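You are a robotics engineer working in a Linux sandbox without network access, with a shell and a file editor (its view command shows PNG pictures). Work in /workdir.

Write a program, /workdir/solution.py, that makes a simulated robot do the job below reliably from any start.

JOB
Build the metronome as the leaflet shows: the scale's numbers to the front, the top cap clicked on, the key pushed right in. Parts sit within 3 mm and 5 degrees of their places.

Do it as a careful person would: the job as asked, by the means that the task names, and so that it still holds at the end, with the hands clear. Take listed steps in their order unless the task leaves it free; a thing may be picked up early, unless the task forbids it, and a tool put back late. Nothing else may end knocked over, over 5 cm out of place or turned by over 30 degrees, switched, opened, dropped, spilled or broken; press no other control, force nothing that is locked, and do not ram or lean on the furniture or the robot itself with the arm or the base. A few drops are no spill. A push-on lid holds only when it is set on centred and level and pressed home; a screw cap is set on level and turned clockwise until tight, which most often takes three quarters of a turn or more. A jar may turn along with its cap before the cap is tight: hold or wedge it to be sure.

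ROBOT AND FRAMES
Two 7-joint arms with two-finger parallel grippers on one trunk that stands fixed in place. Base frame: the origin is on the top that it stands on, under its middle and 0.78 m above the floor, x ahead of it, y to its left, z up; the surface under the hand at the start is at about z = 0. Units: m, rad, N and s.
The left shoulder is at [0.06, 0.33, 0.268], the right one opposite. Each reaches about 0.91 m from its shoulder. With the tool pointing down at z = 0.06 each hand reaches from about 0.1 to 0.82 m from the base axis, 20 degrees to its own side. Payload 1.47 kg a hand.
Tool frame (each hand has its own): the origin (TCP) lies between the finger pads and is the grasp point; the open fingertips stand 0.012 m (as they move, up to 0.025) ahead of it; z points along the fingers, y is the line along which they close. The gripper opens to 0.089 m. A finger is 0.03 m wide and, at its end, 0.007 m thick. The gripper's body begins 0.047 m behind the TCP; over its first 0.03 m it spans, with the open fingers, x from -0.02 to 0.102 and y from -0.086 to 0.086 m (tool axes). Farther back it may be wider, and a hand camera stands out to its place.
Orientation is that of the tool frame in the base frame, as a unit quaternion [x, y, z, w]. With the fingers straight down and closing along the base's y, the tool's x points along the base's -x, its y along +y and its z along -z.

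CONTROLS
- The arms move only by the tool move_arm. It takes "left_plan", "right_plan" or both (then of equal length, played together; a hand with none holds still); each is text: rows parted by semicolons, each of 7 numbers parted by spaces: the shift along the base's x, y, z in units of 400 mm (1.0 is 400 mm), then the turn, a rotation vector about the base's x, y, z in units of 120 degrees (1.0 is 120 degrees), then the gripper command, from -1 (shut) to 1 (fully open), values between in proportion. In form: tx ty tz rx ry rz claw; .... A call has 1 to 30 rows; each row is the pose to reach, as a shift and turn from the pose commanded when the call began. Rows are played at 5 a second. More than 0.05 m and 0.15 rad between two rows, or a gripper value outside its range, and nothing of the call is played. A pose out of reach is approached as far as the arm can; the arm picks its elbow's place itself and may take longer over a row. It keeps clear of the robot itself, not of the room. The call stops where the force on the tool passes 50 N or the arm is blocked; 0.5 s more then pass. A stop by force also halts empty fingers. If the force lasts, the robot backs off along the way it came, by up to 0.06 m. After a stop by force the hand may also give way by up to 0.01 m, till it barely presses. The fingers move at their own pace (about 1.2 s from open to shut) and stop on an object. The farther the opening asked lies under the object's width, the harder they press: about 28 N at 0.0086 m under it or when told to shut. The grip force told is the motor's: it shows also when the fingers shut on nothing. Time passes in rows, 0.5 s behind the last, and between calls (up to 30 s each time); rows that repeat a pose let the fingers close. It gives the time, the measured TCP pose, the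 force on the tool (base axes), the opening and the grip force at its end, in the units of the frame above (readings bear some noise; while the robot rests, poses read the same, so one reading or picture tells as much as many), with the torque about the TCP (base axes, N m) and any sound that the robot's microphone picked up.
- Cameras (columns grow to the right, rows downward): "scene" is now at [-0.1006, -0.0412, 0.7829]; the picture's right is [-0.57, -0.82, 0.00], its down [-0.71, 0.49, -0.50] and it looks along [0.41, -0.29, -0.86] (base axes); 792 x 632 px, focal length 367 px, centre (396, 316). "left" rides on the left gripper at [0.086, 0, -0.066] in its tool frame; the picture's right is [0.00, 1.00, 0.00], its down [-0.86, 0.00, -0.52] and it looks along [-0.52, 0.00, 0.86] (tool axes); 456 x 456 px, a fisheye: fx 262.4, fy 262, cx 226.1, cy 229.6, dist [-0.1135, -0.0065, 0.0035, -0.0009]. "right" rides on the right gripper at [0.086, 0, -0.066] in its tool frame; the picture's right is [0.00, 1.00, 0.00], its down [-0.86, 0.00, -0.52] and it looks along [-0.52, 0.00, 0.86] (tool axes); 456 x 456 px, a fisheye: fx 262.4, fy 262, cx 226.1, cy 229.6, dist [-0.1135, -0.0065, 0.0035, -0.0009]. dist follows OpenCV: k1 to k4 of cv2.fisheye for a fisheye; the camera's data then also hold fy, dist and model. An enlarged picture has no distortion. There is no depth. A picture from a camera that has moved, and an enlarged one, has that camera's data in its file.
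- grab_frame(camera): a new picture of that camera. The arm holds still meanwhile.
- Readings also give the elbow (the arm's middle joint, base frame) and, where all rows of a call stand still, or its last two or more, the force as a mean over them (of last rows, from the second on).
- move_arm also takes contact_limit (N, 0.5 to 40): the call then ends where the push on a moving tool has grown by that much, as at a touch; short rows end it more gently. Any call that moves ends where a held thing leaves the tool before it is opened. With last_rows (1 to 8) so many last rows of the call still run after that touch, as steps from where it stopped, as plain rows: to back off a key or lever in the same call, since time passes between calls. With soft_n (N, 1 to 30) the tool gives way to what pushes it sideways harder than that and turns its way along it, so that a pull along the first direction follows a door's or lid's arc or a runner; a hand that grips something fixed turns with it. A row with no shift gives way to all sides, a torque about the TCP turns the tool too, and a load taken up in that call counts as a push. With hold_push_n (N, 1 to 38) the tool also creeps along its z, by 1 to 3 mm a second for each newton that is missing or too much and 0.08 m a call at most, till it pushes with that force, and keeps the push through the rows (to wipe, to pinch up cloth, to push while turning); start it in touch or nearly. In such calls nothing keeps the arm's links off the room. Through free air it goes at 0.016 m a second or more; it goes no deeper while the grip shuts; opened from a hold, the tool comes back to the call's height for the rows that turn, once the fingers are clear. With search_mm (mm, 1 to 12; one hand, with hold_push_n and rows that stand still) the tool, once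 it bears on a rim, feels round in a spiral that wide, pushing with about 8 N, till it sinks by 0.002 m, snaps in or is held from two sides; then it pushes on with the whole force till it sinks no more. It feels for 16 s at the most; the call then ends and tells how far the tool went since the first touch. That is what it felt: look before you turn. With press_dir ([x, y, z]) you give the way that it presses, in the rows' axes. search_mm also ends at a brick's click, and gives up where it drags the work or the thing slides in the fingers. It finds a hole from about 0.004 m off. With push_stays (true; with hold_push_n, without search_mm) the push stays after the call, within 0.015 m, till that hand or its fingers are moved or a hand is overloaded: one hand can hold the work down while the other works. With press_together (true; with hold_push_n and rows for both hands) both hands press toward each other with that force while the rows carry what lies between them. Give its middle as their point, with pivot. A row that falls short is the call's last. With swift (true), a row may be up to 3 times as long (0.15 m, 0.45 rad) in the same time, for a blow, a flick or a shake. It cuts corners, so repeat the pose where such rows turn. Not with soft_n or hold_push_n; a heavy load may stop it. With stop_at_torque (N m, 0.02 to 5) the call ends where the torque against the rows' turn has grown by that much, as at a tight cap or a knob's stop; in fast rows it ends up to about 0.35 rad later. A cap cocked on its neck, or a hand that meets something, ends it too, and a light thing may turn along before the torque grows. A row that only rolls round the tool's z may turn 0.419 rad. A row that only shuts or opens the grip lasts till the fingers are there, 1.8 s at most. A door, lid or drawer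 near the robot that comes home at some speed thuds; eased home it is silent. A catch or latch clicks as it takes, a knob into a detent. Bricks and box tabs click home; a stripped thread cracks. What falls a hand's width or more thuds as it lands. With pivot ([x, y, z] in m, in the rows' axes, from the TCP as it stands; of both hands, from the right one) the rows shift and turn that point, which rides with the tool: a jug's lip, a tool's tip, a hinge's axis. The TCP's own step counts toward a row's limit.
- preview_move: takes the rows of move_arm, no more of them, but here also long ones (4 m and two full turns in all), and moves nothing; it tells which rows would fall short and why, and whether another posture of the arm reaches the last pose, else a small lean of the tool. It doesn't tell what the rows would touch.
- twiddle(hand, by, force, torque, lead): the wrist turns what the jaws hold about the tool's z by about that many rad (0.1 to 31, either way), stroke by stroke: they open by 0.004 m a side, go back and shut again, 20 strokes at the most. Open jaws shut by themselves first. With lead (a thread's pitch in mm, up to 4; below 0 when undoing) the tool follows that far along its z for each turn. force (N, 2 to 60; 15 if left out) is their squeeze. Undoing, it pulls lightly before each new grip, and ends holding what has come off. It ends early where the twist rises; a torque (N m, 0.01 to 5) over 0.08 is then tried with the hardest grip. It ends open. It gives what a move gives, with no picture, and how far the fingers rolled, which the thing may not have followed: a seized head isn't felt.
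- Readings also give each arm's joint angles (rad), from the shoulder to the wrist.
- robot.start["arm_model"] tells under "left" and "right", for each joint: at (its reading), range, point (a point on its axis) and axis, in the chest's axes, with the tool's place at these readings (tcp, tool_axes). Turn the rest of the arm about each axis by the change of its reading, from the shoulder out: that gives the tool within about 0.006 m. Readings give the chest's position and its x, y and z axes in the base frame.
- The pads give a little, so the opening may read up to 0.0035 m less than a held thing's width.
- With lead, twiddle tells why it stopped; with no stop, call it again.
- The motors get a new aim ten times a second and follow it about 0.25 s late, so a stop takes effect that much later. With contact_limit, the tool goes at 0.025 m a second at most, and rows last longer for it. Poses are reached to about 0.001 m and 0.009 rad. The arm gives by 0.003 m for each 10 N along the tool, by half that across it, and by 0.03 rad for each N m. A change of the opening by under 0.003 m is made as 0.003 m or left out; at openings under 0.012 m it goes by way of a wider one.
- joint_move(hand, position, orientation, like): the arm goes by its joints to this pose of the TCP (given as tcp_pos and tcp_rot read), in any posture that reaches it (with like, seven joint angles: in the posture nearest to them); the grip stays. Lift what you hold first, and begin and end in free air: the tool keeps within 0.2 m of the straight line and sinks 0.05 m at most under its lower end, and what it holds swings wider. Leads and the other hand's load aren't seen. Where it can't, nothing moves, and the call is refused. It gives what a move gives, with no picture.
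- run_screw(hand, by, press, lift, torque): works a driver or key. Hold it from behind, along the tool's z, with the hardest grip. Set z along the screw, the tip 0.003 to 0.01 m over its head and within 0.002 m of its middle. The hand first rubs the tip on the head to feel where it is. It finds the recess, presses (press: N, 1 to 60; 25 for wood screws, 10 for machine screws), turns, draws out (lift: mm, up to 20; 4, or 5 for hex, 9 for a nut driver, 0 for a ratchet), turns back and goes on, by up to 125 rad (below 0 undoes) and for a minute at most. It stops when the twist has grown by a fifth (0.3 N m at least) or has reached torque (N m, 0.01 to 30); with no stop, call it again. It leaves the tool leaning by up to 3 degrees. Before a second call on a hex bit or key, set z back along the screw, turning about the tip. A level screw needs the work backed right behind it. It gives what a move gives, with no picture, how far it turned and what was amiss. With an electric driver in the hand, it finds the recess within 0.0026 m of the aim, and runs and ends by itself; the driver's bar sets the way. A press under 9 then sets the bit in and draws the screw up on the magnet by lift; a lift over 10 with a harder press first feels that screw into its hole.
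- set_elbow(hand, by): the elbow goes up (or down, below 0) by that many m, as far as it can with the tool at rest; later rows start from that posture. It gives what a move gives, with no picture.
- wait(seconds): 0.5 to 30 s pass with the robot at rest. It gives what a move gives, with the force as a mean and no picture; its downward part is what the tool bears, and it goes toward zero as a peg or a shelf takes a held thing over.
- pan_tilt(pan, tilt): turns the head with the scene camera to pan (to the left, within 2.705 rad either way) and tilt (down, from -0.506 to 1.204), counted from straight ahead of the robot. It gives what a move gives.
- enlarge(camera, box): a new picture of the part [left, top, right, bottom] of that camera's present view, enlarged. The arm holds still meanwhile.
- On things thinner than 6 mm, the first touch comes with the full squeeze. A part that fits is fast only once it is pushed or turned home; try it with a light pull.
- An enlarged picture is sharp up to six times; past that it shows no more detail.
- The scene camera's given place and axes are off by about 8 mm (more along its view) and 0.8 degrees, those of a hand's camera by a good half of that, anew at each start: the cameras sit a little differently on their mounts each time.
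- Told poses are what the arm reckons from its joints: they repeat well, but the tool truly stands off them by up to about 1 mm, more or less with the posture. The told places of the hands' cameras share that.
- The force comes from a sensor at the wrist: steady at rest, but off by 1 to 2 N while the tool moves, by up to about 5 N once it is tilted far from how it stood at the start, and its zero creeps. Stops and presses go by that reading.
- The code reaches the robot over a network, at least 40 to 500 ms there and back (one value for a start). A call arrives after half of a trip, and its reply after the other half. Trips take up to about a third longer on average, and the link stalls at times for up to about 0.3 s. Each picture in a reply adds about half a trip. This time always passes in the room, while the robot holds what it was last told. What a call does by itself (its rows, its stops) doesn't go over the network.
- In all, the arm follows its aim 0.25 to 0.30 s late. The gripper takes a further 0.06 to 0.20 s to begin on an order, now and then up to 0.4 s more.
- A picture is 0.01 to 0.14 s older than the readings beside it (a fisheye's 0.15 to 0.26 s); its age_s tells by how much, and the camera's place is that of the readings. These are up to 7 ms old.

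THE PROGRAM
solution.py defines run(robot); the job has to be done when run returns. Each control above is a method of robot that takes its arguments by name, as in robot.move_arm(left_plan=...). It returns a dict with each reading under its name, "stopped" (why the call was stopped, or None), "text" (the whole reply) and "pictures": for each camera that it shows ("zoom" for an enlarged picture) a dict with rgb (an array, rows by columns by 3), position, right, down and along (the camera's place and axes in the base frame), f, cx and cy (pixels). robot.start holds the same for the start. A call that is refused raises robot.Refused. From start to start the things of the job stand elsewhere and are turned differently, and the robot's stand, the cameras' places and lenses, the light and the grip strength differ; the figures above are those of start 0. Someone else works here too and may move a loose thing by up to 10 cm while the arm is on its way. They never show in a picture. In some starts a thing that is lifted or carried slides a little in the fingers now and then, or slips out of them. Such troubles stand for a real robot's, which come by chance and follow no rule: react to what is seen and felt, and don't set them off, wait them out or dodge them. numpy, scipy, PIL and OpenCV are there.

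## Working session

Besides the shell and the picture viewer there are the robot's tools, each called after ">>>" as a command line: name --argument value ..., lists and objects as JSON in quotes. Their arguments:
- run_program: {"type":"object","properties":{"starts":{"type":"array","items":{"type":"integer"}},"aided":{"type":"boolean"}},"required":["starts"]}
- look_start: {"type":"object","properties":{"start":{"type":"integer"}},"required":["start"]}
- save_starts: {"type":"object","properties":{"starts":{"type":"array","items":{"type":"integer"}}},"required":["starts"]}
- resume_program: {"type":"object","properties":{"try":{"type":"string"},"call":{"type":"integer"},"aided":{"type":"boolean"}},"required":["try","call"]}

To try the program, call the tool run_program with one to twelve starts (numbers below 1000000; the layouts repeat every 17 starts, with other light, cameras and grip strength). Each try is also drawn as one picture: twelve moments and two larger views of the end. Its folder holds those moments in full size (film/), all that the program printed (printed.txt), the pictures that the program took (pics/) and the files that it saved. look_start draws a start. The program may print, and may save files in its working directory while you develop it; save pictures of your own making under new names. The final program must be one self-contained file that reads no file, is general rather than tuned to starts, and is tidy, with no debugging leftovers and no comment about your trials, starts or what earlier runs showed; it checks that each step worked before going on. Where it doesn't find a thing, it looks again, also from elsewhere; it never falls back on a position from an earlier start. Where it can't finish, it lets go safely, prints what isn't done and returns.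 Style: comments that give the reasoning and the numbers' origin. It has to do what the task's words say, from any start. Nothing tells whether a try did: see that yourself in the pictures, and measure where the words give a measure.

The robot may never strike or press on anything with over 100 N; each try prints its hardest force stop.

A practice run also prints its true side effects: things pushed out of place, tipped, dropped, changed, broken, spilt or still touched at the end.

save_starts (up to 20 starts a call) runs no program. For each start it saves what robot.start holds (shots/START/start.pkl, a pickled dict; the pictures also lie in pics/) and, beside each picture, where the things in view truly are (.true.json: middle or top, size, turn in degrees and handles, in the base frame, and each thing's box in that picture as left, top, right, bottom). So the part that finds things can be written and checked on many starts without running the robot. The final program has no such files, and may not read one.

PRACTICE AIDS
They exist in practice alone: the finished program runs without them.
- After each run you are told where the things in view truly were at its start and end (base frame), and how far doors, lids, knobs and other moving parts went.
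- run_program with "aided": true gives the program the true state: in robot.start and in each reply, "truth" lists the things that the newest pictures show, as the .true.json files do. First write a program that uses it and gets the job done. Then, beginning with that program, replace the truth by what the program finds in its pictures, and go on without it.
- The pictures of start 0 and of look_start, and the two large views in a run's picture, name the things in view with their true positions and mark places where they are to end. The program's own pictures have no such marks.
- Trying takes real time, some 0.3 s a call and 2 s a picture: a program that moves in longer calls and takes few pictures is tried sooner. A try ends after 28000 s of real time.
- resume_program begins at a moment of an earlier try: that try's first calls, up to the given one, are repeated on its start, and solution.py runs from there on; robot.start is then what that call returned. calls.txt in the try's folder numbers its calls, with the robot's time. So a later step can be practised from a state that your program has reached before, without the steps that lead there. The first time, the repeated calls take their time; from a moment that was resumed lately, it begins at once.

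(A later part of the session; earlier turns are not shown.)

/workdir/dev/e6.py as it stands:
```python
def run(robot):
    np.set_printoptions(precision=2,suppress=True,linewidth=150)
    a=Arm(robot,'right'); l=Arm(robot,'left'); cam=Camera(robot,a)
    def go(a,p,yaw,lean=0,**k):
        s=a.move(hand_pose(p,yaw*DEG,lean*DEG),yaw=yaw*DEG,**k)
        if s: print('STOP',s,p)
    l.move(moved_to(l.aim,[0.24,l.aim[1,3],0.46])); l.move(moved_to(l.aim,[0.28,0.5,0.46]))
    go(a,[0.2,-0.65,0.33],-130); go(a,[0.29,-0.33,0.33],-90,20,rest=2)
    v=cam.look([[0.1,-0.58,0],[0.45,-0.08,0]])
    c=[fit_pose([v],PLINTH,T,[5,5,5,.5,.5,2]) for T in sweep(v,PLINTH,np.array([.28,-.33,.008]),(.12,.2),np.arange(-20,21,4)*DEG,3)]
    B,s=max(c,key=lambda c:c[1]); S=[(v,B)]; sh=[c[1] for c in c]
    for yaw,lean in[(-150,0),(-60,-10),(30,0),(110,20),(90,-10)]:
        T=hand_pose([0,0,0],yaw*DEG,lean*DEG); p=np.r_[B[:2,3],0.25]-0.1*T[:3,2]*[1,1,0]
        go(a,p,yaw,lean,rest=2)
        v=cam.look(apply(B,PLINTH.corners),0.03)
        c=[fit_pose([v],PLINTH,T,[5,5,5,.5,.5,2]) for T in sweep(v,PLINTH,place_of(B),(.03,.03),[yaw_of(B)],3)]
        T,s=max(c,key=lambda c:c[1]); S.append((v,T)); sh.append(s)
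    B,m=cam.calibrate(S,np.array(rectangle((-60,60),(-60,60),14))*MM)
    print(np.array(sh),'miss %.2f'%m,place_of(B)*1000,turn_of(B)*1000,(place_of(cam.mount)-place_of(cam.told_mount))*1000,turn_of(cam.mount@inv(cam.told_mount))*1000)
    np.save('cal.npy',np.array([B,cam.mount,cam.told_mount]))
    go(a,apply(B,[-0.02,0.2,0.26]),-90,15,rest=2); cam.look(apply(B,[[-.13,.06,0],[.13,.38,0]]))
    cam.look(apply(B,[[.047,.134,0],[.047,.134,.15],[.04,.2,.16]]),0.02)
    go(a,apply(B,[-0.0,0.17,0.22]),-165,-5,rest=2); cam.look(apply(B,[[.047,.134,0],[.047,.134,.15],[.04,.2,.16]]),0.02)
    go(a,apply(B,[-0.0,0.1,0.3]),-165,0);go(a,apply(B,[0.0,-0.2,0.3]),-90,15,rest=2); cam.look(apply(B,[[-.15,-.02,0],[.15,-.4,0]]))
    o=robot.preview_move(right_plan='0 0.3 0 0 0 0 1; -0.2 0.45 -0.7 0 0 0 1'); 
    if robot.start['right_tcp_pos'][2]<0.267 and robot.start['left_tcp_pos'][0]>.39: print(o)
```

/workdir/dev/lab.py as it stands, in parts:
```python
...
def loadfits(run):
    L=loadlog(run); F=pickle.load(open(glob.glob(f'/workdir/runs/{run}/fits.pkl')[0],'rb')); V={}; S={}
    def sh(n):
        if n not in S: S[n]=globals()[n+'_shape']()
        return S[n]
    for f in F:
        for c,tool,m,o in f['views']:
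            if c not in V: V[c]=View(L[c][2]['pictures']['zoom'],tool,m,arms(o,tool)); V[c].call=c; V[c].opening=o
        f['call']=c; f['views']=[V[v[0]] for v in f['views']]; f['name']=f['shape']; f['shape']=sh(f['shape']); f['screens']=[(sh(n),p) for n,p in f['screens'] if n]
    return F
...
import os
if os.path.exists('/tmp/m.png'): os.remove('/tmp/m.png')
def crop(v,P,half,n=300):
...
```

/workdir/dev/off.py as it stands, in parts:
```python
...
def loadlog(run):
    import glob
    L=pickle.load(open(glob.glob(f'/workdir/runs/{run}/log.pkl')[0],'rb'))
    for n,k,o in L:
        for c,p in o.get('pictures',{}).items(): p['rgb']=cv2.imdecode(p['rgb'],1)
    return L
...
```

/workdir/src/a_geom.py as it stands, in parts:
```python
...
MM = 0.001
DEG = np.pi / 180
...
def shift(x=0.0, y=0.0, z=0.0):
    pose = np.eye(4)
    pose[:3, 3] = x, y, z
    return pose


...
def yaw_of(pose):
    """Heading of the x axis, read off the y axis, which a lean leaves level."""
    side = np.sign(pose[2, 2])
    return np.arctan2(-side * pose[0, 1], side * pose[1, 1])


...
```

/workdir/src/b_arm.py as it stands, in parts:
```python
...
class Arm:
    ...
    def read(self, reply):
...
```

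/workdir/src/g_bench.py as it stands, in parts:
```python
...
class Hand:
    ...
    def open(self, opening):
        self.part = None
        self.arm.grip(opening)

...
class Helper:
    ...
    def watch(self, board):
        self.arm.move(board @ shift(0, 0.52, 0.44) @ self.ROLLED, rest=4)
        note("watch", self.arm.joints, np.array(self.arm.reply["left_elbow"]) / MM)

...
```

```bash
cd /workdir && cat > /tmp/a.py <<'E'
exec(open('/workdir/dev/lab.py').read())
L=loadlog('038_start37')
for c in list(range(26,33))+list(range(58,80)):
    n,k,o=L[c]
    if n!='move_arm': continue
    T=shift(*o['right_tcp_pos']); T[:3,:3]=Rotation.from_quat(o['right_tcp_rot']).as_matrix()
    print(c,len(k.get('right_plan','').split(';')),np.array(o['right_tcp_pos'])/MM,'yaw %.0f'%(yaw_of(T)/DEG),T[:3,2],'F',o['right_force'],'T',o['right_wrist_torque'],'elb',o['right_elbow'],np.array(o['right_joint angles']),(o['stopped'] or '')[:60],o.get('heard'))
print(L[30][1]); print(L[68][1])
for c in L[:31]:
    for t in c[2].get('truth',[]):
        if t['name']=='bench lamp': q=t
print(q)
for c in L[31:]:
    for t in c[2].get('truth',[]):
        if t['name']=='bench lamp': print(t['centre'],t['yaw'],end=' ')
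E
python /tmp/a.py
```

```text
26 4 [ 235.9 -448.2  321.6] yaw 90 [-0.    0.31 -0.95] F [-0.4, 0.0, -0.1] T [0.0, -0.05, -0.02] elb [-0.1361, -0.5321, 0.3661] [ 0.68 -1.37 -0.72  2.34 -0.44  1.91 -1.31]  None
28 12 [ 236.2 -228.5  220.3] yaw 90 [-0.01  0.31 -0.95] F [-0.6, -0.6, -0.5] T [0.11, -0.09, -0.02] elb [-0.1122, -0.541, 0.389] [ 0.8  -1.31 -0.48  2.9  -0.21  1.33 -0.93]  None
30 16 [ 247.2 -176.9  214.6] yaw 64 [ 0.1   0.29 -0.95] F [-0.1, -0.6, -0.2] T [0.12, -0.01, 0.01] elb [-0.11, -0.512, 0.4309] [ 0.77 -1.16 -0.24  2.95 -0.05  1.09 -0.44] stopped in row 6 (right hand): the force on the tool passed  None
31 3 [ 247.1 -177.3  214.9] yaw 63 [ 0.11  0.28 -0.95] F [0.0, -0.7, -0.9] T [0.14, 0.0, 0.01] elb [-0.1111, -0.5121, 0.4299] [ 0.77 -1.17 -0.23  2.95 -0.05  1.09 -0.43]  None
32 6 [ 246.9 -177.3  245.3] yaw 63 [ 0.11  0.28 -0.95] F [-0.7, -0.8, -0.5] T [0.15, -0.09, -0.01] elb [-0.1091, -0.5131, 0.4309] [ 0.78 -1.16 -0.21  2.86 -0.04  1.17 -0.41]  None
59 27 [ 261.4 -108.5   90.9] yaw 22 [ 0.19  0.08 -0.98] F [-0.3, -0.5, -0.4] T [0.09, -0.04, 0.02] elb [-0.0781, -0.3241, 0.532] [ 0.24 -0.59  0.83  2.95  0.64  0.52  0.09]  None
61 3 [ 260.9 -109.4   90.8] yaw 22 [ 0.19  0.08 -0.98] F [-0.7, -0.4, -0.2] T [0.08, -0.08, 0.02] elb [-0.0791, -0.3247, 0.531] [ 0.24 -0.59  0.82  2.96  0.64  0.52  0.09]  None
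62 9 [ 260.6 -109.2   53. ] yaw 22 [ 0.19  0.08 -0.98] F [-1.1, -0.6, 0.0] T [0.11, -0.13, 0.02] elb [-0.0251, -0.3018, 0.552] [ 0.17 -0.38  0.93  2.98  0.63  0.28  0.11]  None
64 3 [ 260.5 -109.2   53. ] yaw 22 [ 0.19  0.08 -0.98] F [-0.8, -0.5, 0.1] T [0.15, -0.15, 0.02] elb [-0.0251, -0.3018, 0.552] [ 0.17 -0.38  0.93  2.98  0.63  0.28  0.11]  None
65 5 [ 260.4 -108.9   64.9] yaw 22 [ 0.19  0.08 -0.98] F [-0.4, -0.5, -2.4] T [0.11, -0.05, 0.03] elb [-0.044, -0.31, 0.5462] [ 0.21 -0.45  0.89  2.97  0.64  0.36  0.1 ]  None
67 30 [ 230.7 -210.4  125.1] yaw 90 [-0.    0.2  -0.98] F [-0.1, 1.2, -0.7] T [-0.08, -0.07, 0.06] elb [-0.143, -0.435, 0.4589] [ 0.47 -1.05 -0.04  3.13  0.18  0.99 -1.22]  None
68 14 [ 239.5 -265.7  123.2] yaw 88 [ 0.01  0.2  -0.98] F [-0.1, 5.2, 0.3] T [-0.03, 0.07, -0.2] elb [-0.171, -0.4009, 0.4417] [ 0.26 -1.12 -0.18  3.14  0.04  1.07 -1.37] stopped in row 5 (right hand): the force on the tool passed  None
69 18 [ 260.  -108.4   66.6] yaw 23 [ 0.19  0.08 -0.98] F [0.7, 0.7, -1.9] T [-0.01, 0.09, 0.0] elb [-0.0409, -0.315, 0.548] [ 0.25 -0.44  0.84  2.97  0.57  0.36  0.14]  None
71 2 [ 260.2 -108.8   66.1] yaw 22 [ 0.19  0.07 -0.98] F [0.5, 0.8, -0.9] T [-0.06, 0.11, 0.0] elb [-0.0399, -0.3141, 0.5481] [ 0.24 -0.44  0.84  2.97  0.57  0.36  0.14]  None
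72 20 [ 260.1 -108.7   53.4] yaw 22 [ 0.19  0.07 -0.98] F [0.0, 0.6, 0.4] T [-0.03, 0.11, 0.09] elb [-0.0211, -0.3039, 0.5529] [ 0.2  -0.37  0.89  2.98  0.55  0.28  0.17] stopped in row 16 (right hand): the force on the tool change None
73 3 [ 260.1 -108.9   53.3] yaw 22 [ 0.19  0.07 -0.98] F [0.0, 0.6, 0.2] T [-0.09, 0.03, 0.01] elb [-0.02, -0.3049, 0.554] [ 0.21 -0.36  0.88  2.98  0.56  0.28  0.15]  None
74 5 [ 259.5 -109.    92.2] yaw 22 [ 0.19  0.08 -0.98] F [-0.3, -0.5, -0.6] T [0.1, -0.04, 0.03] elb [-0.073, -0.3321, 0.5339] [ 0.29 -0.58  0.76  2.96  0.57  0.51  0.13]  None
75 26 [ 259.1 -139.   136.6] yaw 15 [ 0.2   0.08 -0.98] F [0.4, 1.5, -5.7] T [0.35, -0.03, 0.12] elb [-0.1362, -0.3609, 0.4899] [ 0.31 -0.87  0.62  2.98  0.55  0.78  0.18] stopped in row 6 (right hand): the force on the tool passed  None
76 3 [ 259.  -138.4  134.8] yaw 15 [ 0.2   0.09 -0.98] F [-0.9, -0.2, -1.3] T [0.16, -0.12, 0.02] elb [-0.135, -0.362, 0.4909] [ 0.32 -0.86  0.62  2.98  0.55  0.78  0.18]  None
77 6 [ 259.4 -139.4  134. ] yaw 15 [ 0.2   0.08 -0.98] F [1.1, 0.7, -3.9] T [0.28, 0.04, 0.14] elb [-0.1332, -0.3599, 0.4931] [ 0.31 -0.85  0.62  2.98  0.54  0.78  0.18] stopped in row 2 (right hand): the force on the tool changed None
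78 22 [ 268.  -199.9  170.7] yaw -0 [ 0.19  0.04 -0.98] F [15.7, 18.0, -19.7] T [0.45, 0.48, 1.06] elb [-0.1767, -0.3509, 0.4471] [ 0.19 -1.08  0.46  2.98  0.42  1.03  0.27] stopped in row 6 (right hand): the force on the tool passed  None
79 3 [ 268.9 -198.5  169.3] yaw -0 [ 0.19  0.04 -0.98] F [15.0, 17.0, -18.1] T [0.38, 0.48, 1.0] elb [-0.175, -0.35, 0.4491] [ 0.19 -1.07  0.47  2.98  0.42  1.02  0.28]  None
{'right_plan': '0.006369 0.029692 -0.017532 -0.004912 0.000133 -0.056215 0.123596; 0.012737 0.059384 -0.035065 -0.009808 0.000845 -0.112427 0.123596; 0.019106 0.089076 -0.052597 -0.014654 0.002137 -0.168633 0.123596; 0.025474 0.118768 -0.070130 -0.019416 0.004010 -0.224830 0.123596; 0.031843 0.148460 -0.087662 -0.024058 0.006465 -0.281015 0.123596; 0.038211 0.178151 -0.105195 -0.028545 0.009504 -0.337185 0.123596; 0.044580 0.207843 -0.122727 -0.032840 0.013128 -0.393335 0.123596; 0.050948 0.237535 -0.140260 -0.036906 0.017337 -0.449463 0.123596; 0.057317 0.267227 -0.157792 -0.040704 0.022133 -0.505565 0.123596; 0.063686 0.296919 -0.175324 -0.044194 0.027517 -0.561636 0.123596; 0.063686 0.296919 -0.175324 -0.044194 0.027517 -0.561636 0.123596; 0.063686 0.296919 -0.225324 -0.044194 0.027517 -0.561636 0.123596; 0.063686 0.296919 -0.275324 -0.044194 0.027517 -0.561636 0.123596; 0.063686 0.296919 -0.325324 -0.044194 0.027517 -0.561636 0.123596; 0.063686 0.296919 -0.325324 -0.044194 0.027517 -0.561636 0.123596; 0.063686 0.296919 -0.325324 -0.044194 0.027517 -0.561636 0.123596'}
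{'right_plan': '0.004799 -0.057273 0.000000 -0.000000 0.000000 -0.000000 -1.000000; 0.009597 -0.114546 0.000000 -0.000000 0.000000 -0.000000 -1.000000; 0.014396 -0.171819 0.000000 -0.000000 0.000000 -0.000000 -1.000000; 0.019194 -0.229092 0.000000 -0.000000 0.000000 -0.000000 -1.000000; 0.023993 -0.286365 0.000000 -0.000000 0.000000 -0.000000 -1.000000; 0.028792 -0.343638 0.000000 -0.000000 0.000000 -0.000000 -1.000000; 0.033590 -0.400910 0.000000 -0.000000 0.000000 -0.000000 -1.000000; 0.038389 -0.458183 0.000000 -0.000000 0.000000 -0.000000 -1.000000; 0.043188 -0.515456 0.000000 -0.000000 0.000000 -0.000000 -1.000000; 0.043188 -0.515456 0.000000 -0.000000 0.000000 -0.000000 -1.000000; 0.043188 -0.515456 -0.040467 -0.000000 0.000000 -0.000000 -1.000000; 0.043188 -0.515456 -0.080933 -0.000000 0.000000 -0.000000 -1.000000; 0.043188 -0.515456 -0.080933 -0.000000 0.000000 -0.000000 -1.000000; 0.043188 -0.515456 -0.080933 -0.000000 0.000000 -0.000000 -1.000000'}
{'name': 'bench lamp', 'centre': [0.3, -0.134, 0.098], 'size': [0.17, 0.374, 0.456], 'yaw': -81.0, 'tilt': 60, 'foot_top_z': [-0.188, 0.384]}
[0.3, -0.134, 0.098] -81.0 [0.3, -0.134, 0.098] -81.0 [0.3, -0.134, 0.098] -81.0 [0.3, -0.134, 0.098] -81.0 [0.3, -0.134, 0.098] -81.0 [0.3, -0.134, 0.098] -81.0 [0.3, -0.134, 0.098] -81.0 [0.3, -0.134, 0.098] -81.0 [0.3, -0.134, 0.098] -81.0 [0.3, -0.134, 0.098] -81.0 [0.3, -0.134, 0.098] -81.0 [0.305, -0.166, 0.098] -81.0 [0.305, -0.166, 0.098] -81.0 [0.305, -0.166, 0.098] -81.0 [0.305, -0.166, 0.098] -81.0 [0.305, -0.166, 0.098] -81.0 [0.305, -0.166, 0.098] -81.0 [0.305, -0.166, 0.098] -81.0 [0.305, -0.166, 0.098] -81.0 [0.305, -0.166, 0.098] -81.0 [0.305, -0.166, 0.098] -81.0 [0.305, -0.166, 0.098] -81.0 [0.305, -0.166, 0.098] -81.0 [0.305, -0.166, 0.098] -81.0 [0.305, -0.166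, 0.098] -81.0 [0.307, -0.187, 0.098] -79.0 [0.314, -0.208, 0.105] -97.0 [0.301, -0.126, 0.098] -95.0 [0.301, -0.126, 0.098] -95.0 [0.301, -0.126, 0.098] -95.0 [0.302, -0.122, 0.098] -95.0 [0.301, -0.123, 0.098] -95.0 [0.3, -0.13, 0.098] -91.0 [0.278, -0.178, 0.102] -77.0 [0.277, -0.178, 0.099] -77.0 [0.275, -0.177, 0.099] -77.0 [0.259, -0.198, 0.147] -86.0 [0.259, -0.197, 0.145] -86.0 [0.262, -0.199, 0.145] -86.0 [0.271, -0.205, 0.154] -87.0 [0.27, -0.205, 0.154] -87.0 [0.269, -0.203, 0.141] -89.0 [0.274, -0.205, 0.147] -90.0 [0.272, -0.202, 0.139] -91.0 [0.275, -0.206, 0.145] -91.0 [0.281, -0.21, 0.15] -90.0 [0.278, -0.207, 0.143] -91.0 [0.282, -0.207, 0.142] -91.0 [0.286, -0.212, 0.15] -92.0 [0.283, -0.207, 0.141] -93.0 [0.286, -0.209, 0.145] -92.0 [0.291, -0.215, 0.152] -92.0 [0.292, -0.215, 0.153] -92.0 [0.289, -0.209, 0.144] -93.0 [0.293, -0.215, 0.149] -93.0 [0.291, -0.21, 0.143] -93.0 [0.292, -0.208, 0.136] -93.0 [0.3, -0.219, 0.15] -93.0 [0.298, -0.217, 0.15] -93.0 [0.299, -0.216, 0.151] -93.0 [0.304, -0.22, 0.154] -93.0 [0.303, -0.219, 0.153] -93.0 [0.303, -0.217, 0.153] -93.0 
```

View /workdir/runs/038_start37/film.png

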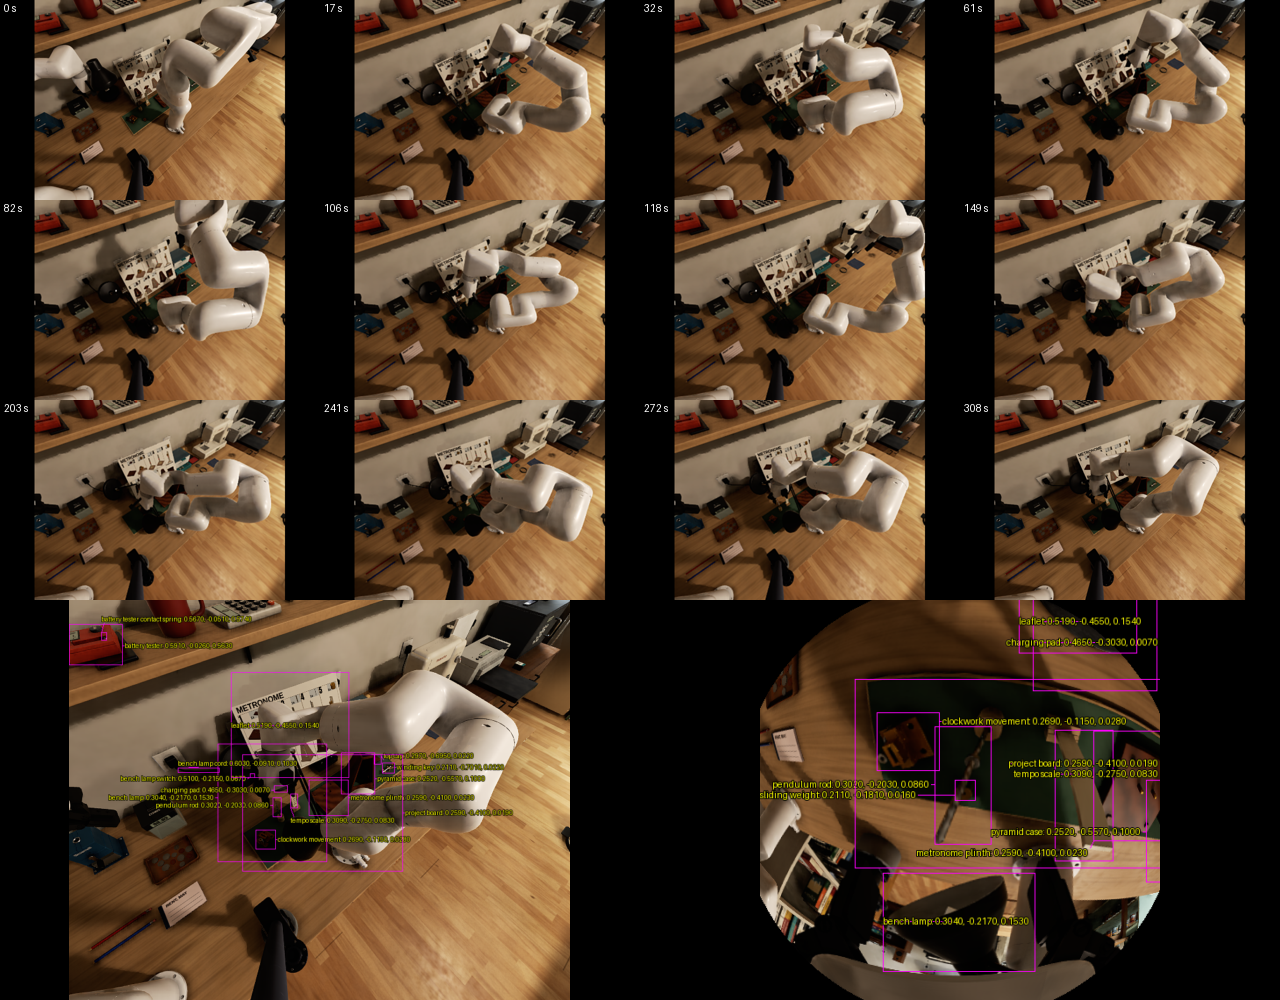

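```bash
cd /workdir && cat > /tmp/a.py <<'E'
exec(open('/workdir/dev/lab.py').read())
L=loadlog('038_start37')
for c in range(0,6):
    n,k,o=L[c]
    print(c,n,list(k),o.get('t'),o.get('left_tcp_pos'),o.get('left_tcp_rot'),o.get('left_force'),o.get('left_elbow'),o.get('left_joint angles'),o.get('stopped'),o.get('heard'),[(t['centre'],t.get('tilt')) for t in o.get('truth',[]) if t['name']=='bench lamp'])
P=L[0][2]['pictures']; cv2.imwrite('/tmp/m.png',np.hstack([P['scene']['rgb'],cv2.resize(P['left']['rgb'],(632,632))])[...,::-1])
seen={}
for r in sorted(glob.glob('/workdir/runs/0*/log.pkl')):
    s=int(r.split('start')[1].split('/')[0])
    if s in seen: continue
    try: l=pickle.load(open(r,'rb'))
    except Exception: continue
    o=l[0][2]
    if o.get('t',0)>0: continue
    lamp=[t['centre'] for c in l[:30] for t in c[2].get('truth',[]) if t['name']=='bench lamp']
    seen[s]=1
    print(s,s%17,o['left_tcp_pos'],o['right_tcp_pos'],lamp[:1], np.round(np.subtract(o['left_tcp_pos'],lamp[0]),3) if lamp else '')
E
python /tmp/a.py
```

```text
0 start [] 0.0 [0.4627, -0.017, 0.2283] [-0.001, 1.0, 0.0, 0.0] [0.0, 0.0, 0.0] [0.1521, 0.266, 0.5438] [0.492, 0.211, 0.239, 1.785, -0.054, 1.152, -2.391] None None [([0.501, -0.09, 0.228], 0)]
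1 move_arm ['left_plan'] 2.8 [0.2399, -0.0172, 0.4598] [-0.001, 1.0, 0.001, 0.0] [0.4, 0.1, -0.4] [0.035, 0.3231, 0.565] [0.614, -0.218, 0.391, 1.578, 0.082, 1.768, -2.126] None None [([0.272, -0.148, 0.098], 60)]
2 move_arm ['left_plan'] 5.4 [0.2596, 0.2603, 0.4793] [-0.001, 1.0, 0.0, 0.0] [-0.1, 0.2, -0.1] [-0.0671, 0.4169, 0.5229] [0.567, -0.719, -0.101, 1.89, -0.072, 1.967, -2.677] None None []
3 move_arm ['right_plan'] 8.0 [0.2597, 0.26, 0.4794] [-0.001, 1.0, 0.001, 0.0] [0.1, 0.1, -0.1] [-0.0671, 0.4169, 0.5229] [0.567, -0.717, -0.099, 1.89, -0.073, 1.967, -2.676] None None []
4 move_arm ['right_plan'] 11.3 [0.2597, 0.2599, 0.4794] [-0.001, 1.0, 0.001, 0.0] [0.1, 0.2, -0.1] [-0.0671, 0.4169, 0.5229] [0.567, -0.717, -0.099, 1.89, -0.073, 1.967, -2.676] None None [([0.272, -0.148, 0.098], 60)]
5 enlarge ['camera', 'box'] None None None None None None None None [([0.272, -0.148, 0.098], 60)]
0 0 [0.3917, -0.0055, 0.4388] [0.0684, -0.7304, 0.2665] [] 
14 14 [0.3203, -0.0109, 0.439] [0.0684, -0.7304, 0.2695] [] 
5 5 [0.3162, -0.0507, 0.4388] [0.069, -0.7302, 0.2522] [] 
1 1 [0.3191, -0.0295, 0.4387] [0.0679, -0.7305, 0.299] [[0.501, 0.01, 0.228]] [-0.18 -0.04  0.21]
3 3 [0.32, -0.02, 0.4387] [0.0686, -0.7301, 0.3581] [[0.501, -0.09, 0.228]] [-0.18  0.07  0.21]
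16 16 [0.3192, -0.0262, 0.4384] [0.0675, -0.7304, 0.2603] [[0.501, -0.04, 0.228]] [-0.18  0.01  0.21]
2 2 [0.3204, -0.0045, 0.4382] [0.0684, -0.7302, 0.2944] [[0.501, -0.04, 0.228]] [-0.18  0.04  0.21]
7 7 [0.3165, -0.0494, 0.4384] [0.0682, -0.7304, 0.3013] [[0.501, 0.01, 0.228]] [-0.18 -0.06  0.21]
9 9 [0.32, -0.0152, 0.4384] [0.0683, -0.7304, 0.3553] [[0.501, 0.01, 0.228]] [-0.18 -0.03  0.21]
10 10 [0.3916, -0.0065, 0.4381] [0.0686, -0.7305, 0.3043] [[0.501, 0.01, 0.228]] [-0.11 -0.02  0.21]
4 4 [0.3189, -0.0286, 0.4382] [0.0685, -0.7308, 0.2742] [[0.501, 0.01, 0.228]] [-0.18 -0.04  0.21]
6 6 [0.3205, -0.0067, 0.4384] [0.0684, -0.7303, 0.3187] [[0.501, 0.01, 0.228]] [-0.18 -0.02  0.21]
8 8 [0.3199, -0.0188, 0.4376] [0.0685, -0.7304, 0.331] [[0.501, 0.01, 0.228]] [-0.18 -0.03  0.21]
11 11 [0.3204, -0.0141, 0.4383] [0.0683, -0.7303, 0.3234] [[0.501, 0.06, 0.228]] [-0.18 -0.07  0.21]
12 12 [0.3182, -0.0396, 0.4382] [0.0681, -0.7303, 0.3524] [[0.501, 0.01, 0.228]] [-0.18 -0.05  0.21]
13 13 [0.3183, -0.0368, 0.4385] [0.0682, -0.7306, 0.3127] [[0.501, 0.01, 0.228]] [-0.18 -0.05  0.21]
15 15 [0.3188, -0.0329, 0.4383] [0.0685, -0.7303, 0.302] [[0.501, 0.01, 0.228]] [-0.18 -0.04  0.21]
18 1 [0.3195, -0.0246, 0.4386] [0.0684, -0.7301, 0.3073] [[0.501, 0.01, 0.228]] [-0.18 -0.04  0.21]
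20 3 [0.317, -0.0449, 0.4386] [0.0682, -0.7303, 0.2931] [[0.501, -0.09, 0.228]] [-0.18  0.04  0.21]
21 4 [0.3166, -0.0441, 0.4379] [0.0686, -0.7301, 0.3344] [[0.501, 0.01, 0.228]] [-0.18 -0.05  0.21]
23 6 [0.3165, -0.0496, 0.4385] [0.0686, -0.7304, 0.3364] [[0.501, 0.01, 0.228]] [-0.18 -0.06  0.21]
24 7 [0.3202, -0.01, 0.4383] [0.0682, -0.7306, 0.352] [[0.501, 0.01, 0.228]] [-0.18 -0.02  0.21]
25 8 [0.3147, -0.0598, 0.4389] [0.068, -0.7304, 0.2833] [[0.501, 0.01, 0.228]] [-0.19 -0.07  0.21]
26 9 [0.3186, -0.0336, 0.4385] [0.069, -0.7304, 0.3517] [[0.501, 0.01, 0.228]] [-0.18 -0.04  0.21]
27 10 [0.3167, -0.0502, 0.4393] [0.0676, -0.7308, 0.2883] [[0.501, 0.01, 0.228]] [-0.18 -0.06  0.21]
28 11 [0.316, -0.0522, 0.3183] [0.0683, -0.7305, 0.3587] [[0.501, 0.06, 0.228]] [-0.18 -0.11  0.09]
29 12 [0.3202, -0.0135, 0.4385] [0.0681, -0.7306, 0.3584] [[0.501, 0.01, 0.228]] [-0.18 -0.02  0.21]
30 13 [0.3913, -0.0045, 0.4385] [0.0679, -0.7303, 0.2802] [[0.501, 0.01, 0.228]] [-0.11 -0.01  0.21]
31 14 [0.3195, -0.0257, 0.4384] [0.0684, -0.7305, 0.341] [[0.501, 0.01, 0.228]] [-0.18 -0.04  0.21]
32 15 [0.3174, -0.0436, 0.4383] [0.0679, -0.7303, 0.2914] [[0.501, 0.01, 0.228]] [-0.18 -0.05  0.21]
33 16 [0.3147, -0.0616, 0.4385] [0.0686, -0.7301, 0.358] [[0.501, -0.04, 0.228]] [-0.19 -0.02  0.21]
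34 0 [0.3193, -0.0251, 0.4383] [0.068, -0.7306, 0.2763] [[0.501, 0.01, 0.228]] [-0.18 -0.04  0.21]
35 1 [0.3187, -0.0248, 0.438] [0.0686, -0.7305, 0.3532] [[0.501, 0.01, 0.228]] [-0.18 -0.04  0.21]
36 2 [0.3146, -0.0595, 0.4385] [0.0685, -0.7302, 0.2553] [[0.501, -0.04, 0.228]] [-0.19 -0.02  0.21]
37 3 [0.4627, -0.017, 0.2283] [0.069, -0.7303, 0.3259] [[0.501, -0.09, 0.228]] [-0.04  0.07  0.  ]
38 4 [0.3152, -0.0579, 0.4385] [0.0688, -0.7306, 0.3166] [[0.501, 0.01, 0.228]] [-0.19 -0.07  0.21]
39 5 [0.3184, -0.0333, 0.4387] [0.0683, -0.7305, 0.2516] [[0.501, -0.09, 0.228]] [-0.18  0.06  0.21]
40 6 [0.3173, -0.0405, 0.4383] [0.0689, -0.7305, 0.3503] [[0.501, 0.01, 0.228]] [-0.18 -0.05  0.21]
41 7 [0.316, -0.0498, 0.4385] [0.0682, -0.7306, 0.2607] [[0.501, 0.01, 0.228]] [-0.18 -0.06  0.21]
42 8 [0.3173, -0.0446, 0.4387] [0.0681, -0.7304, 0.2897] [[0.501, 0.01, 0.228]] [-0.18 -0.06  0.21]
43 9 [0.3186, -0.0323, 0.4383] [0.0681, -0.7304, 0.2758] [[0.501, 0.01, 0.228]] [-0.18 -0.04  0.21]
44 10 [0.3174, -0.0444, 0.4383] [0.0682, -0.7313, 0.3475] [[0.501, 0.01, 0.228]] [-0.18 -0.05  0.21]
45 11 [0.3204, -0.0083, 0.4384] [0.0688, -0.7302, 0.2809] [[0.501, 0.06, 0.228]] [-0.18 -0.07  0.21]
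```

View /tmp/m.png

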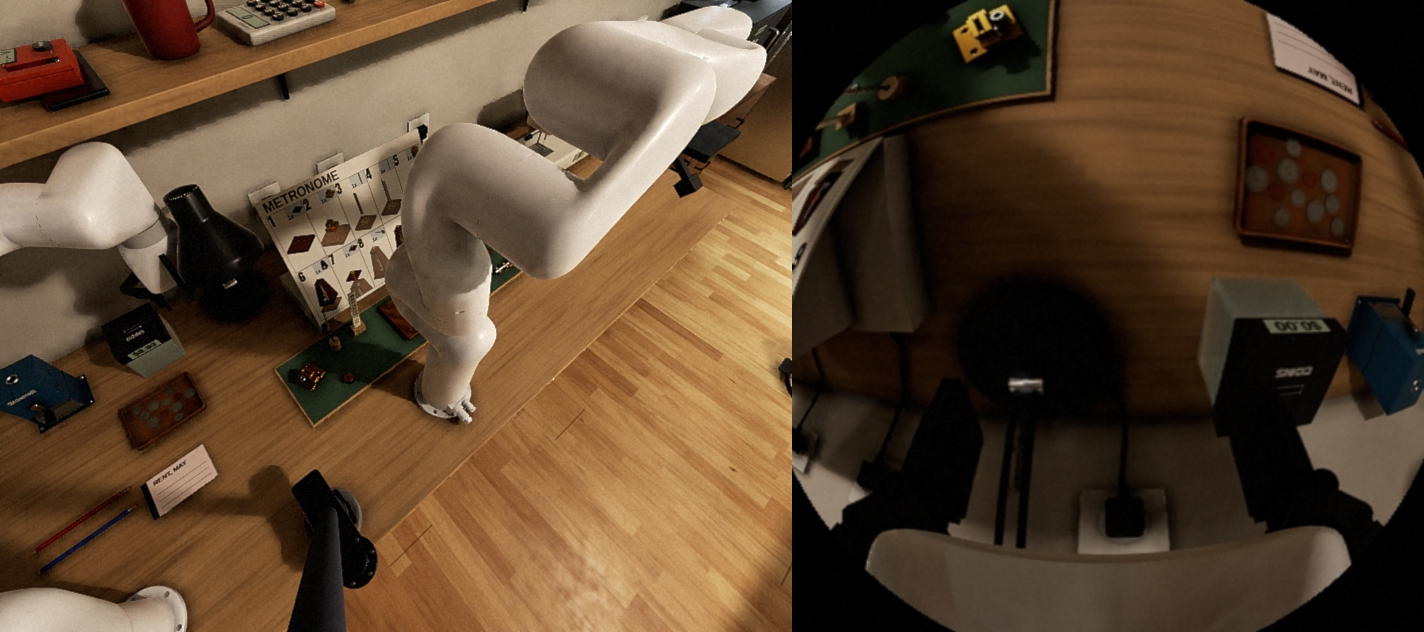

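>>> save_starts --starts '[100,101,102,103,104,105,106,107,108,109,110,111,112,113,114,115,116,117,118,119]'

```text
shots/100: start.pkl, pics/000_scene.true.json, pics/000_right.true.json, pics/000_left.true.json
shots/101: start.pkl, pics/000_scene.true.json, pics/000_right.true.json, pics/000_left.true.json
shots/102: start.pkl, pics/000_scene.true.json, pics/000_right.true.json, pics/000_left.true.json
shots/103: start.pkl, pics/000_scene.true.json, pics/000_right.true.json, pics/000_left.true.json
shots/104: start.pkl, pics/000_scene.true.json, pics/000_right.true.json, pics/000_left.true.json
shots/105: start.pkl, pics/000_scene.true.json, pics/000_right.true.json, pics/000_left.true.json
shots/106: start.pkl, pics/000_scene.true.json, pics/000_right.true.json, pics/000_left.true.json
shots/107: start.pkl, pics/000_scene.true.json, pics/000_right.true.json, pics/000_left.true.json
shots/108: start.pkl, pics/000_scene.true.json, pics/000_right.true.json, pics/000_left.true.json
shots/109: start.pkl, pics/000_scene.true.json, pics/000_right.true.json, pics/000_left.true.json
shots/110: start.pkl, pics/000_scene.true.json, pics/000_right.true.json, pics/000_left.true.json
shots/111: start.pkl, pics/000_scene.true.json, pics/000_right.true.json, pics/000_left.true.json
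shots/112: start.pkl, pics/000_scene.true.json, pics/000_right.true.json, pics/000_left.true.json
shots/113: start.pkl, pics/000_scene.true.json, pics/000_right.true.json, pics/000_left.true.json
shots/114: start.pkl, pics/000_scene.true.json, pics/000_right.true.json, pics/000_left.true.json
shots/115: start.pkl, pics/000_scene.true.json, pics/000_right.true.json, pics/000_left.true.json
shots/116: start.pkl, pics/000_scene.true.json, pics/000_right.true.json, pics/000_left.true.json
shots/117: start.pkl, pics/000_scene.true.json, pics/000_right.true.json, pics/000_left.true.json
shots/118: start.pkl, pics/000_scene.true.json, pics/000_right.true.json, pics/000_left.true.json
shots/119: start.pkl, pics/000_scene.true.json, pics/000_right.true.json, pics/000_left.true.json
```

>>> save_starts --starts '[122,139,156,173,190,207,124,141,158,175,192,209,130,147,164,181,198,215,232,249]'

```text
shots/122: start.pkl, pics/000_scene.true.json, pics/000_right.true.json, pics/000_left.true.json
shots/139: start.pkl, pics/000_scene.true.json, pics/000_right.true.json, pics/000_left.true.json
shots/156: start.pkl, pics/000_scene.true.json, pics/000_right.true.json, pics/000_left.true.json
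shots/173: start.pkl, pics/000_scene.true.json, pics/000_right.true.json, pics/000_left.true.json
shots/190: start.pkl, pics/000_scene.true.json, pics/000_right.true.json, pics/000_left.true.json
shots/207: start.pkl, pics/000_scene.true.json, pics/000_right.true.json, pics/000_left.true.json
shots/124: start.pkl, pics/000_scene.true.json, pics/000_right.true.json, pics/000_left.true.json
shots/141: start.pkl, pics/000_scene.true.json, pics/000_right.true.json, pics/000_left.true.json
shots/158: start.pkl, pics/000_scene.true.json, pics/000_right.true.json, pics/000_left.true.json
shots/175: start.pkl, pics/000_scene.true.json, pics/000_right.true.json, pics/000_left.true.json
shots/192: start.pkl, pics/000_scene.true.json, pics/000_right.true.json, pics/000_left.true.json
shots/209: start.pkl, pics/000_scene.true.json, pics/000_right.true.json, pics/000_left.true.json
shots/130: start.pkl, pics/000_scene.true.json, pics/000_right.true.json, pics/000_left.true.json
shots/147: start.pkl, pics/000_scene.true.json, pics/000_right.true.json, pics/000_left.true.json
start 164: the simulator could not run this start; take another
shots/181: start.pkl, pics/000_scene.true.json, pics/000_right.true.json, pics/000_left.true.json
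shots/198: start.pkl, pics/000_scene.true.json, pics/000_right.true.json, pics/000_left.true.json
shots/215: start.pkl, pics/000_scene.true.json, pics/000_right.true.json, pics/000_left.true.json
shots/232: start.pkl, pics/000_scene.true.json, pics/000_right.true.json, pics/000_left.true.json
shots/249: start.pkl, pics/000_scene.true.json, pics/000_right.true.json, pics/000_left.true.json
```

>>> save_starts --starts '[121,138,155,172,135,152,169,186,120,123,125,126,127,128,129,131,132,133,134,136]'

```text
shots/121: start.pkl, pics/000_scene.true.json, pics/000_right.true.json, pics/000_left.true.json
shots/138: start.pkl, pics/000_scene.true.json, pics/000_right.true.json, pics/000_left.true.json
shots/155: start.pkl, pics/000_scene.true.json, pics/000_right.true.json, pics/000_left.true.json
shots/172: start.pkl, pics/000_scene.true.json, pics/000_right.true.json, pics/000_left.true.json
shots/135: start.pkl, pics/000_scene.true.json, pics/000_right.true.json, pics/000_left.true.json
shots/152: start.pkl, pics/000_scene.true.json, pics/000_right.true.json, pics/000_left.true.json
shots/169: start.pkl, pics/000_scene.true.json, pics/000_right.true.json, pics/000_left.true.json
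shots/186: start.pkl, pics/000_scene.true.json, pics/000_right.true.json, pics/000_left.true.json
shots/120: start.pkl, pics/000_scene.true.json, pics/000_right.true.json, pics/000_left.true.json
shots/123: start.pkl, pics/000_scene.true.json, pics/000_right.true.json, pics/000_left.true.json
shots/125: start.pkl, pics/000_scene.true.json, pics/000_right.true.json, pics/000_left.true.json
shots/126: start.pkl, pics/000_scene.true.json, pics/000_right.true.json, pics/000_left.true.json
shots/127: start.pkl, pics/000_scene.true.json, pics/000_right.true.json, pics/000_left.true.json
shots/128: start.pkl, pics/000_scene.true.json, pics/000_right.true.json, pics/000_left.true.json
shots/129: start.pkl, pics/000_scene.true.json, pics/000_right.true.json, pics/000_left.true.json
shots/131: start.pkl, pics/000_scene.true.json, pics/000_right.true.json, pics/000_left.true.json
shots/132: start.pkl, pics/000_scene.true.json, pics/000_right.true.json, pics/000_left.true.json
shots/133: start.pkl, pics/000_scene.true.json, pics/000_right.true.json, pics/000_left.true.json
shots/134: start.pkl, pics/000_scene.true.json, pics/000_right.true.json, pics/000_left.true.json
shots/136: start.pkl, pics/000_scene.true.json, pics/000_right.true.json, pics/000_left.true.json
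```

```bash
cd /workdir && cat > /tmp/a.py <<'E'
import pickle,glob,json,numpy as np
rows=[]
for s in sorted(int(p.split('/')[1]) for p in glob.glob('shots/*/start.pkl')):
    o=pickle.load(open(f'shots/{s}/start.pkl','rb')); T={}
    for f in glob.glob(f'shots/{s}/pics/*.true.json'):
        for t in json.load(open(f))['things']: T[t['name']]=t
    by=round(T['winding key']['centre'][1]+0.291,2) if 'winding key' in T else None
    l=o['left_tcp_pos']; r=o['right_tcp_pos']
    rows.append((by,round(l[0],1),round(l[2],2),s,l[0],l[1],round(r[0],2),round(r[1],2),o['head pan, tilt']))
import collections
C=collections.defaultdict(list)
for r in rows: C[r[:3]+r[6:8]].append((r[3],round(r[4],2),round(r[5],3)))
for k in sorted(C,key=str): print(k,len(C[k]),C[k][:8])
print(set(tuple(r[8]) for r in rows))
E
python /tmp/a.py
```

```text
(-0.26, 0.3, 0.34, 0.37, -0.39) 1 [(130, 0.32, -0.044)]
(-0.26, 0.3, 0.44, 0.07, -0.73) 5 [(11, 0.32, -0.014), (113, 0.32, -0.002), (181, 0.32, -0.031), (198, 0.32, -0.026), (215, 0.32, -0.021)]
(-0.26, 0.3, 0.44, 0.31, -0.48) 1 [(249, 0.32, -0.017)]
(-0.26, 0.4, 0.34, 0.07, -0.73) 1 [(232, 0.38, -0.075)]
(-0.26, 0.4, 0.36, 0.32, -0.47) 1 [(147, 0.39, -0.063)]
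(-0.31, 0.3, 0.44, 0.07, -0.73) 35 [(1, 0.32, -0.029), (4, 0.32, -0.029), (6, 0.32, -0.007), (7, 0.32, -0.049), (8, 0.32, -0.019), (9, 0.32, -0.015), (12, 0.32, -0.04), (13, 0.32, -0.037)]
(-0.31, 0.3, 0.44, 0.34, -0.47) 1 [(111, 0.32, -0.011)]
(-0.31, 0.4, 0.44, 0.07, -0.73) 2 [(0, 0.39, -0.005), (10, 0.39, -0.006)]
(-0.36, 0.3, 0.44, 0.07, -0.73) 13 [(2, 0.32, -0.004), (16, 0.32, -0.026), (101, 0.32, -0.015), (104, 0.32, -0.052), (118, 0.32, -0.005), (121, 0.32, -0.019), (135, 0.32, -0.016), (138, 0.32, -0.019)]
(-0.41, 0.3, 0.44, 0.07, -0.73) 12 [(3, 0.32, -0.02), (5, 0.32, -0.051), (107, 0.32, -0.013), (122, 0.32, -0.058), (124, 0.32, -0.041), (141, 0.32, -0.02), (156, 0.32, -0.029), (158, 0.32, -0.013)]
(-0.41, 0.3, 0.44, 0.35, -0.49) 1 [(173, 0.31, -0.06)]
(-0.41, 0.5, 0.23, 0.07, -0.73) 3 [(105, 0.46, -0.001), (139, 0.46, -0.013), (207, 0.46, -0.018)]
{(-0.555, 1.026), (-0.846, 1.061), (-0.665, 0.979), (-0.82, 0.993), (-0.97, 1.133), (-0.731, 0.885), (-0.588, 0.976), (-0.7, 0.956), (-0.668, 1.058), (-0.794, 0.977), (-0.675, 1.025), (-0.803, 0.995), (-0.798, 1.091), (-0.899, 0.953), (-0.548, 0.911), (-0.599, 1.012), (-0.822, 1.04), (-0.616, 1.031), (-1.054, 1.038), (-0.607, 0.803), (-0.883, 1.1), (-0.668, 0.979), (-0.618, 1.0), (-0.522, 1.021), (-0.531, 1.012), (-0.915, 1.114), (-0.689, 0.97), (-0.606, 1.042), (-0.614, 0.956), (-0.63, 0.976), (-0.668, 1.038), (-0.681, 0.988), (-0.689, 1.03), (-0.613, 1.045), (-0.66, 1.038), (-0.766, 1.093), (-0.668, 0.874), (-0.599, 0.986), (-0.759, 1.061), (-0.543, 0.873), (-0.763, 0.923), (-0.792, 0.977), (-0.826, 0.995), (-0.979, 0.846), (-0.714, 0.942), (-0.613, 0.984), (-0.777, 0.991), (-0.648, 1.033), (-0.63, 1.033), (-0.473, 1.021), (-0.7, 1.012), (-0.576, 1.021), (-0.869, 0.949), (-0.606, 1.03), (-0.492, 1.018), (-0.663, 1.002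), (-0.89, 1.045), (-0.689, 1.044), (-0.637, 1.035), (-0.885, 0.88), (-0.585, 1.018), (-0.646, 1.026), (-0.62, 1.054), (-0.698, 1.049), (-0.59, 1.033), (-0.49, 1.037), (-0.634, 0.981), (-0.691, 1.002), (-0.548, 1.026), (-0.538, 0.995), (-0.653, 1.038), (-0.88, 1.063), (-0.628, 1.007), (-0.525, 1.035), (-0.778, 0.923), (-0.565, 1.021)}
```

>>> save_starts --starts '[266,283,300,317,334,351,368,385,402,419,436,453,470,487,504,521,538,555,572,589]'

```text
shots/266: start.pkl, pics/000_scene.true.json, pics/000_right.true.json, pics/000_left.true.json
shots/283: start.pkl, pics/000_scene.true.json, pics/000_right.true.json, pics/000_left.true.json
shots/300: start.pkl, pics/000_scene.true.json, pics/000_right.true.json, pics/000_left.true.json
shots/317: start.pkl, pics/000_scene.true.json, pics/000_right.true.json, pics/000_left.true.json
shots/334: start.pkl, pics/000_scene.true.json, pics/000_right.true.json, pics/000_left.true.json
shots/351: start.pkl, pics/000_scene.true.json, pics/000_right.true.json, pics/000_left.true.json
shots/368: start.pkl, pics/000_scene.true.json, pics/000_right.true.json, pics/000_left.true.json
shots/385: start.pkl, pics/000_scene.true.json, pics/000_right.true.json, pics/000_left.true.json
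shots/402: start.pkl, pics/000_scene.true.json, pics/000_right.true.json, pics/000_left.true.json
shots/419: start.pkl, pics/000_scene.true.json, pics/000_right.true.json, pics/000_left.true.json
shots/436: start.pkl, pics/000_scene.true.json, pics/000_right.true.json, pics/000_left.true.json
shots/453: start.pkl, pics/000_scene.true.json, pics/000_right.true.json, pics/000_left.true.json
shots/470: start.pkl, pics/000_scene.true.json, pics/000_right.true.json, pics/000_left.true.json
shots/487: start.pkl, pics/000_scene.true.json, pics/000_right.true.json, pics/000_left.true.json
shots/504: start.pkl, pics/000_scene.true.json, pics/000_right.true.json, pics/000_left.true.json
shots/521: start.pkl, pics/000_scene.true.json, pics/000_right.true.json, pics/000_left.true.json
shots/538: start.pkl, pics/000_scene.true.json, pics/000_right.true.json, pics/000_left.true.json
shots/555: start.pkl, pics/000_scene.true.json, pics/000_right.true.json, pics/000_left.true.json
shots/572: start.pkl, pics/000_scene.true.json, pics/000_right.true.json, pics/000_left.true.json
shots/589: start.pkl, pics/000_scene.true.json, pics/000_right.true.json, pics/000_left.true.json
```

>>> save_starts --starts '[257,274,291,308,325,342,359,376,393,410,271,288,305,322,339,356,373,390,407,424]'

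```text
shots/257: start.pkl, pics/000_scene.true.json, pics/000_right.true.json, pics/000_left.true.json
shots/274: start.pkl, pics/000_scene.true.json, pics/000_right.true.json, pics/000_left.true.json
shots/291: start.pkl, pics/000_scene.true.json, pics/000_right.true.json, pics/000_left.true.json
shots/308: start.pkl, pics/000_scene.true.json, pics/000_right.true.json, pics/000_left.true.json
shots/325: start.pkl, pics/000_scene.true.json, pics/000_right.true.json, pics/000_left.true.json
shots/342: start.pkl, pics/000_scene.true.json, pics/000_right.true.json, pics/000_left.true.json
shots/359: start.pkl, pics/000_scene.true.json, pics/000_right.true.json, pics/000_left.true.json
shots/376: start.pkl, pics/000_scene.true.json, pics/000_right.true.json, pics/000_left.true.json
shots/393: start.pkl, pics/000_scene.true.json, pics/000_right.true.json, pics/000_left.true.json
shots/410: start.pkl, pics/000_scene.true.json, pics/000_right.true.json, pics/000_left.true.json
shots/271: start.pkl, pics/000_scene.true.json, pics/000_right.true.json, pics/000_left.true.json
shots/288: start.pkl, pics/000_scene.true.json, pics/000_right.true.json, pics/000_left.true.json
shots/305: start.pkl, pics/000_scene.true.json, pics/000_right.true.json, pics/000_left.true.json
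shots/322: start.pkl, pics/000_scene.true.json, pics/000_right.true.json, pics/000_left.true.json
shots/339: start.pkl, pics/000_scene.true.json, pics/000_right.true.json, pics/000_left.true.json
shots/356: start.pkl, pics/000_scene.true.json, pics/000_right.true.json, pics/000_left.true.json
shots/373: start.pkl, pics/000_scene.true.json, pics/000_right.true.json, pics/000_left.true.json
shots/390: start.pkl, pics/000_scene.true.json, pics/000_right.true.json, pics/000_left.true.json
shots/407: start.pkl, pics/000_scene.true.json, pics/000_right.true.json, pics/000_left.true.json
shots/424: start.pkl, pics/000_scene.true.json, pics/000_right.true.json, pics/000_left.true.json
```

>>> save_starts --starts '[258,275,292,309,326,343,360,377,394,411,260,277,294,311,328,345,362,379,396,413]'

```text
shots/258: start.pkl, pics/000_scene.true.json, pics/000_right.true.json, pics/000_left.true.json
shots/275: start.pkl, pics/000_scene.true.json, pics/000_right.true.json, pics/000_left.true.json
shots/292: start.pkl, pics/000_scene.true.json, pics/000_right.true.json, pics/000_left.true.json
shots/309: start.pkl, pics/000_scene.true.json, pics/000_right.true.json, pics/000_left.true.json
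shots/326: start.pkl, pics/000_scene.true.json, pics/000_right.true.json, pics/000_left.true.json
shots/343: start.pkl, pics/000_scene.true.json, pics/000_right.true.json, pics/000_left.true.json
shots/360: start.pkl, pics/000_scene.true.json, pics/000_right.true.json, pics/000_left.true.json
shots/377: start.pkl, pics/000_scene.true.json, pics/000_right.true.json, pics/000_left.true.json
shots/394: start.pkl, pics/000_scene.true.json, pics/000_right.true.json, pics/000_left.true.json
shots/411: start.pkl, pics/000_scene.true.json, pics/000_right.true.json, pics/000_left.true.json
shots/260: start.pkl, pics/000_scene.true.json, pics/000_right.true.json, pics/000_left.true.json
shots/277: start.pkl, pics/000_scene.true.json, pics/000_right.true.json, pics/000_left.true.json
shots/294: start.pkl, pics/000_scene.true.json, pics/000_right.true.json, pics/000_left.true.json
shots/311: start.pkl, pics/000_scene.true.json, pics/000_right.true.json, pics/000_left.true.json
shots/328: start.pkl, pics/000_scene.true.json, pics/000_right.true.json, pics/000_left.true.json
shots/345: start.pkl, pics/000_scene.true.json, pics/000_right.true.json, pics/000_left.true.json
shots/362: start.pkl, pics/000_scene.true.json, pics/000_right.true.json, pics/000_left.true.json
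shots/379: start.pkl, pics/000_scene.true.json, pics/000_right.true.json, pics/000_left.true.json
shots/396: start.pkl, pics/000_scene.true.json, pics/000_right.true.json, pics/000_left.true.json
shots/413: start.pkl, pics/000_scene.true.json, pics/000_right.true.json, pics/000_left.true.json
```

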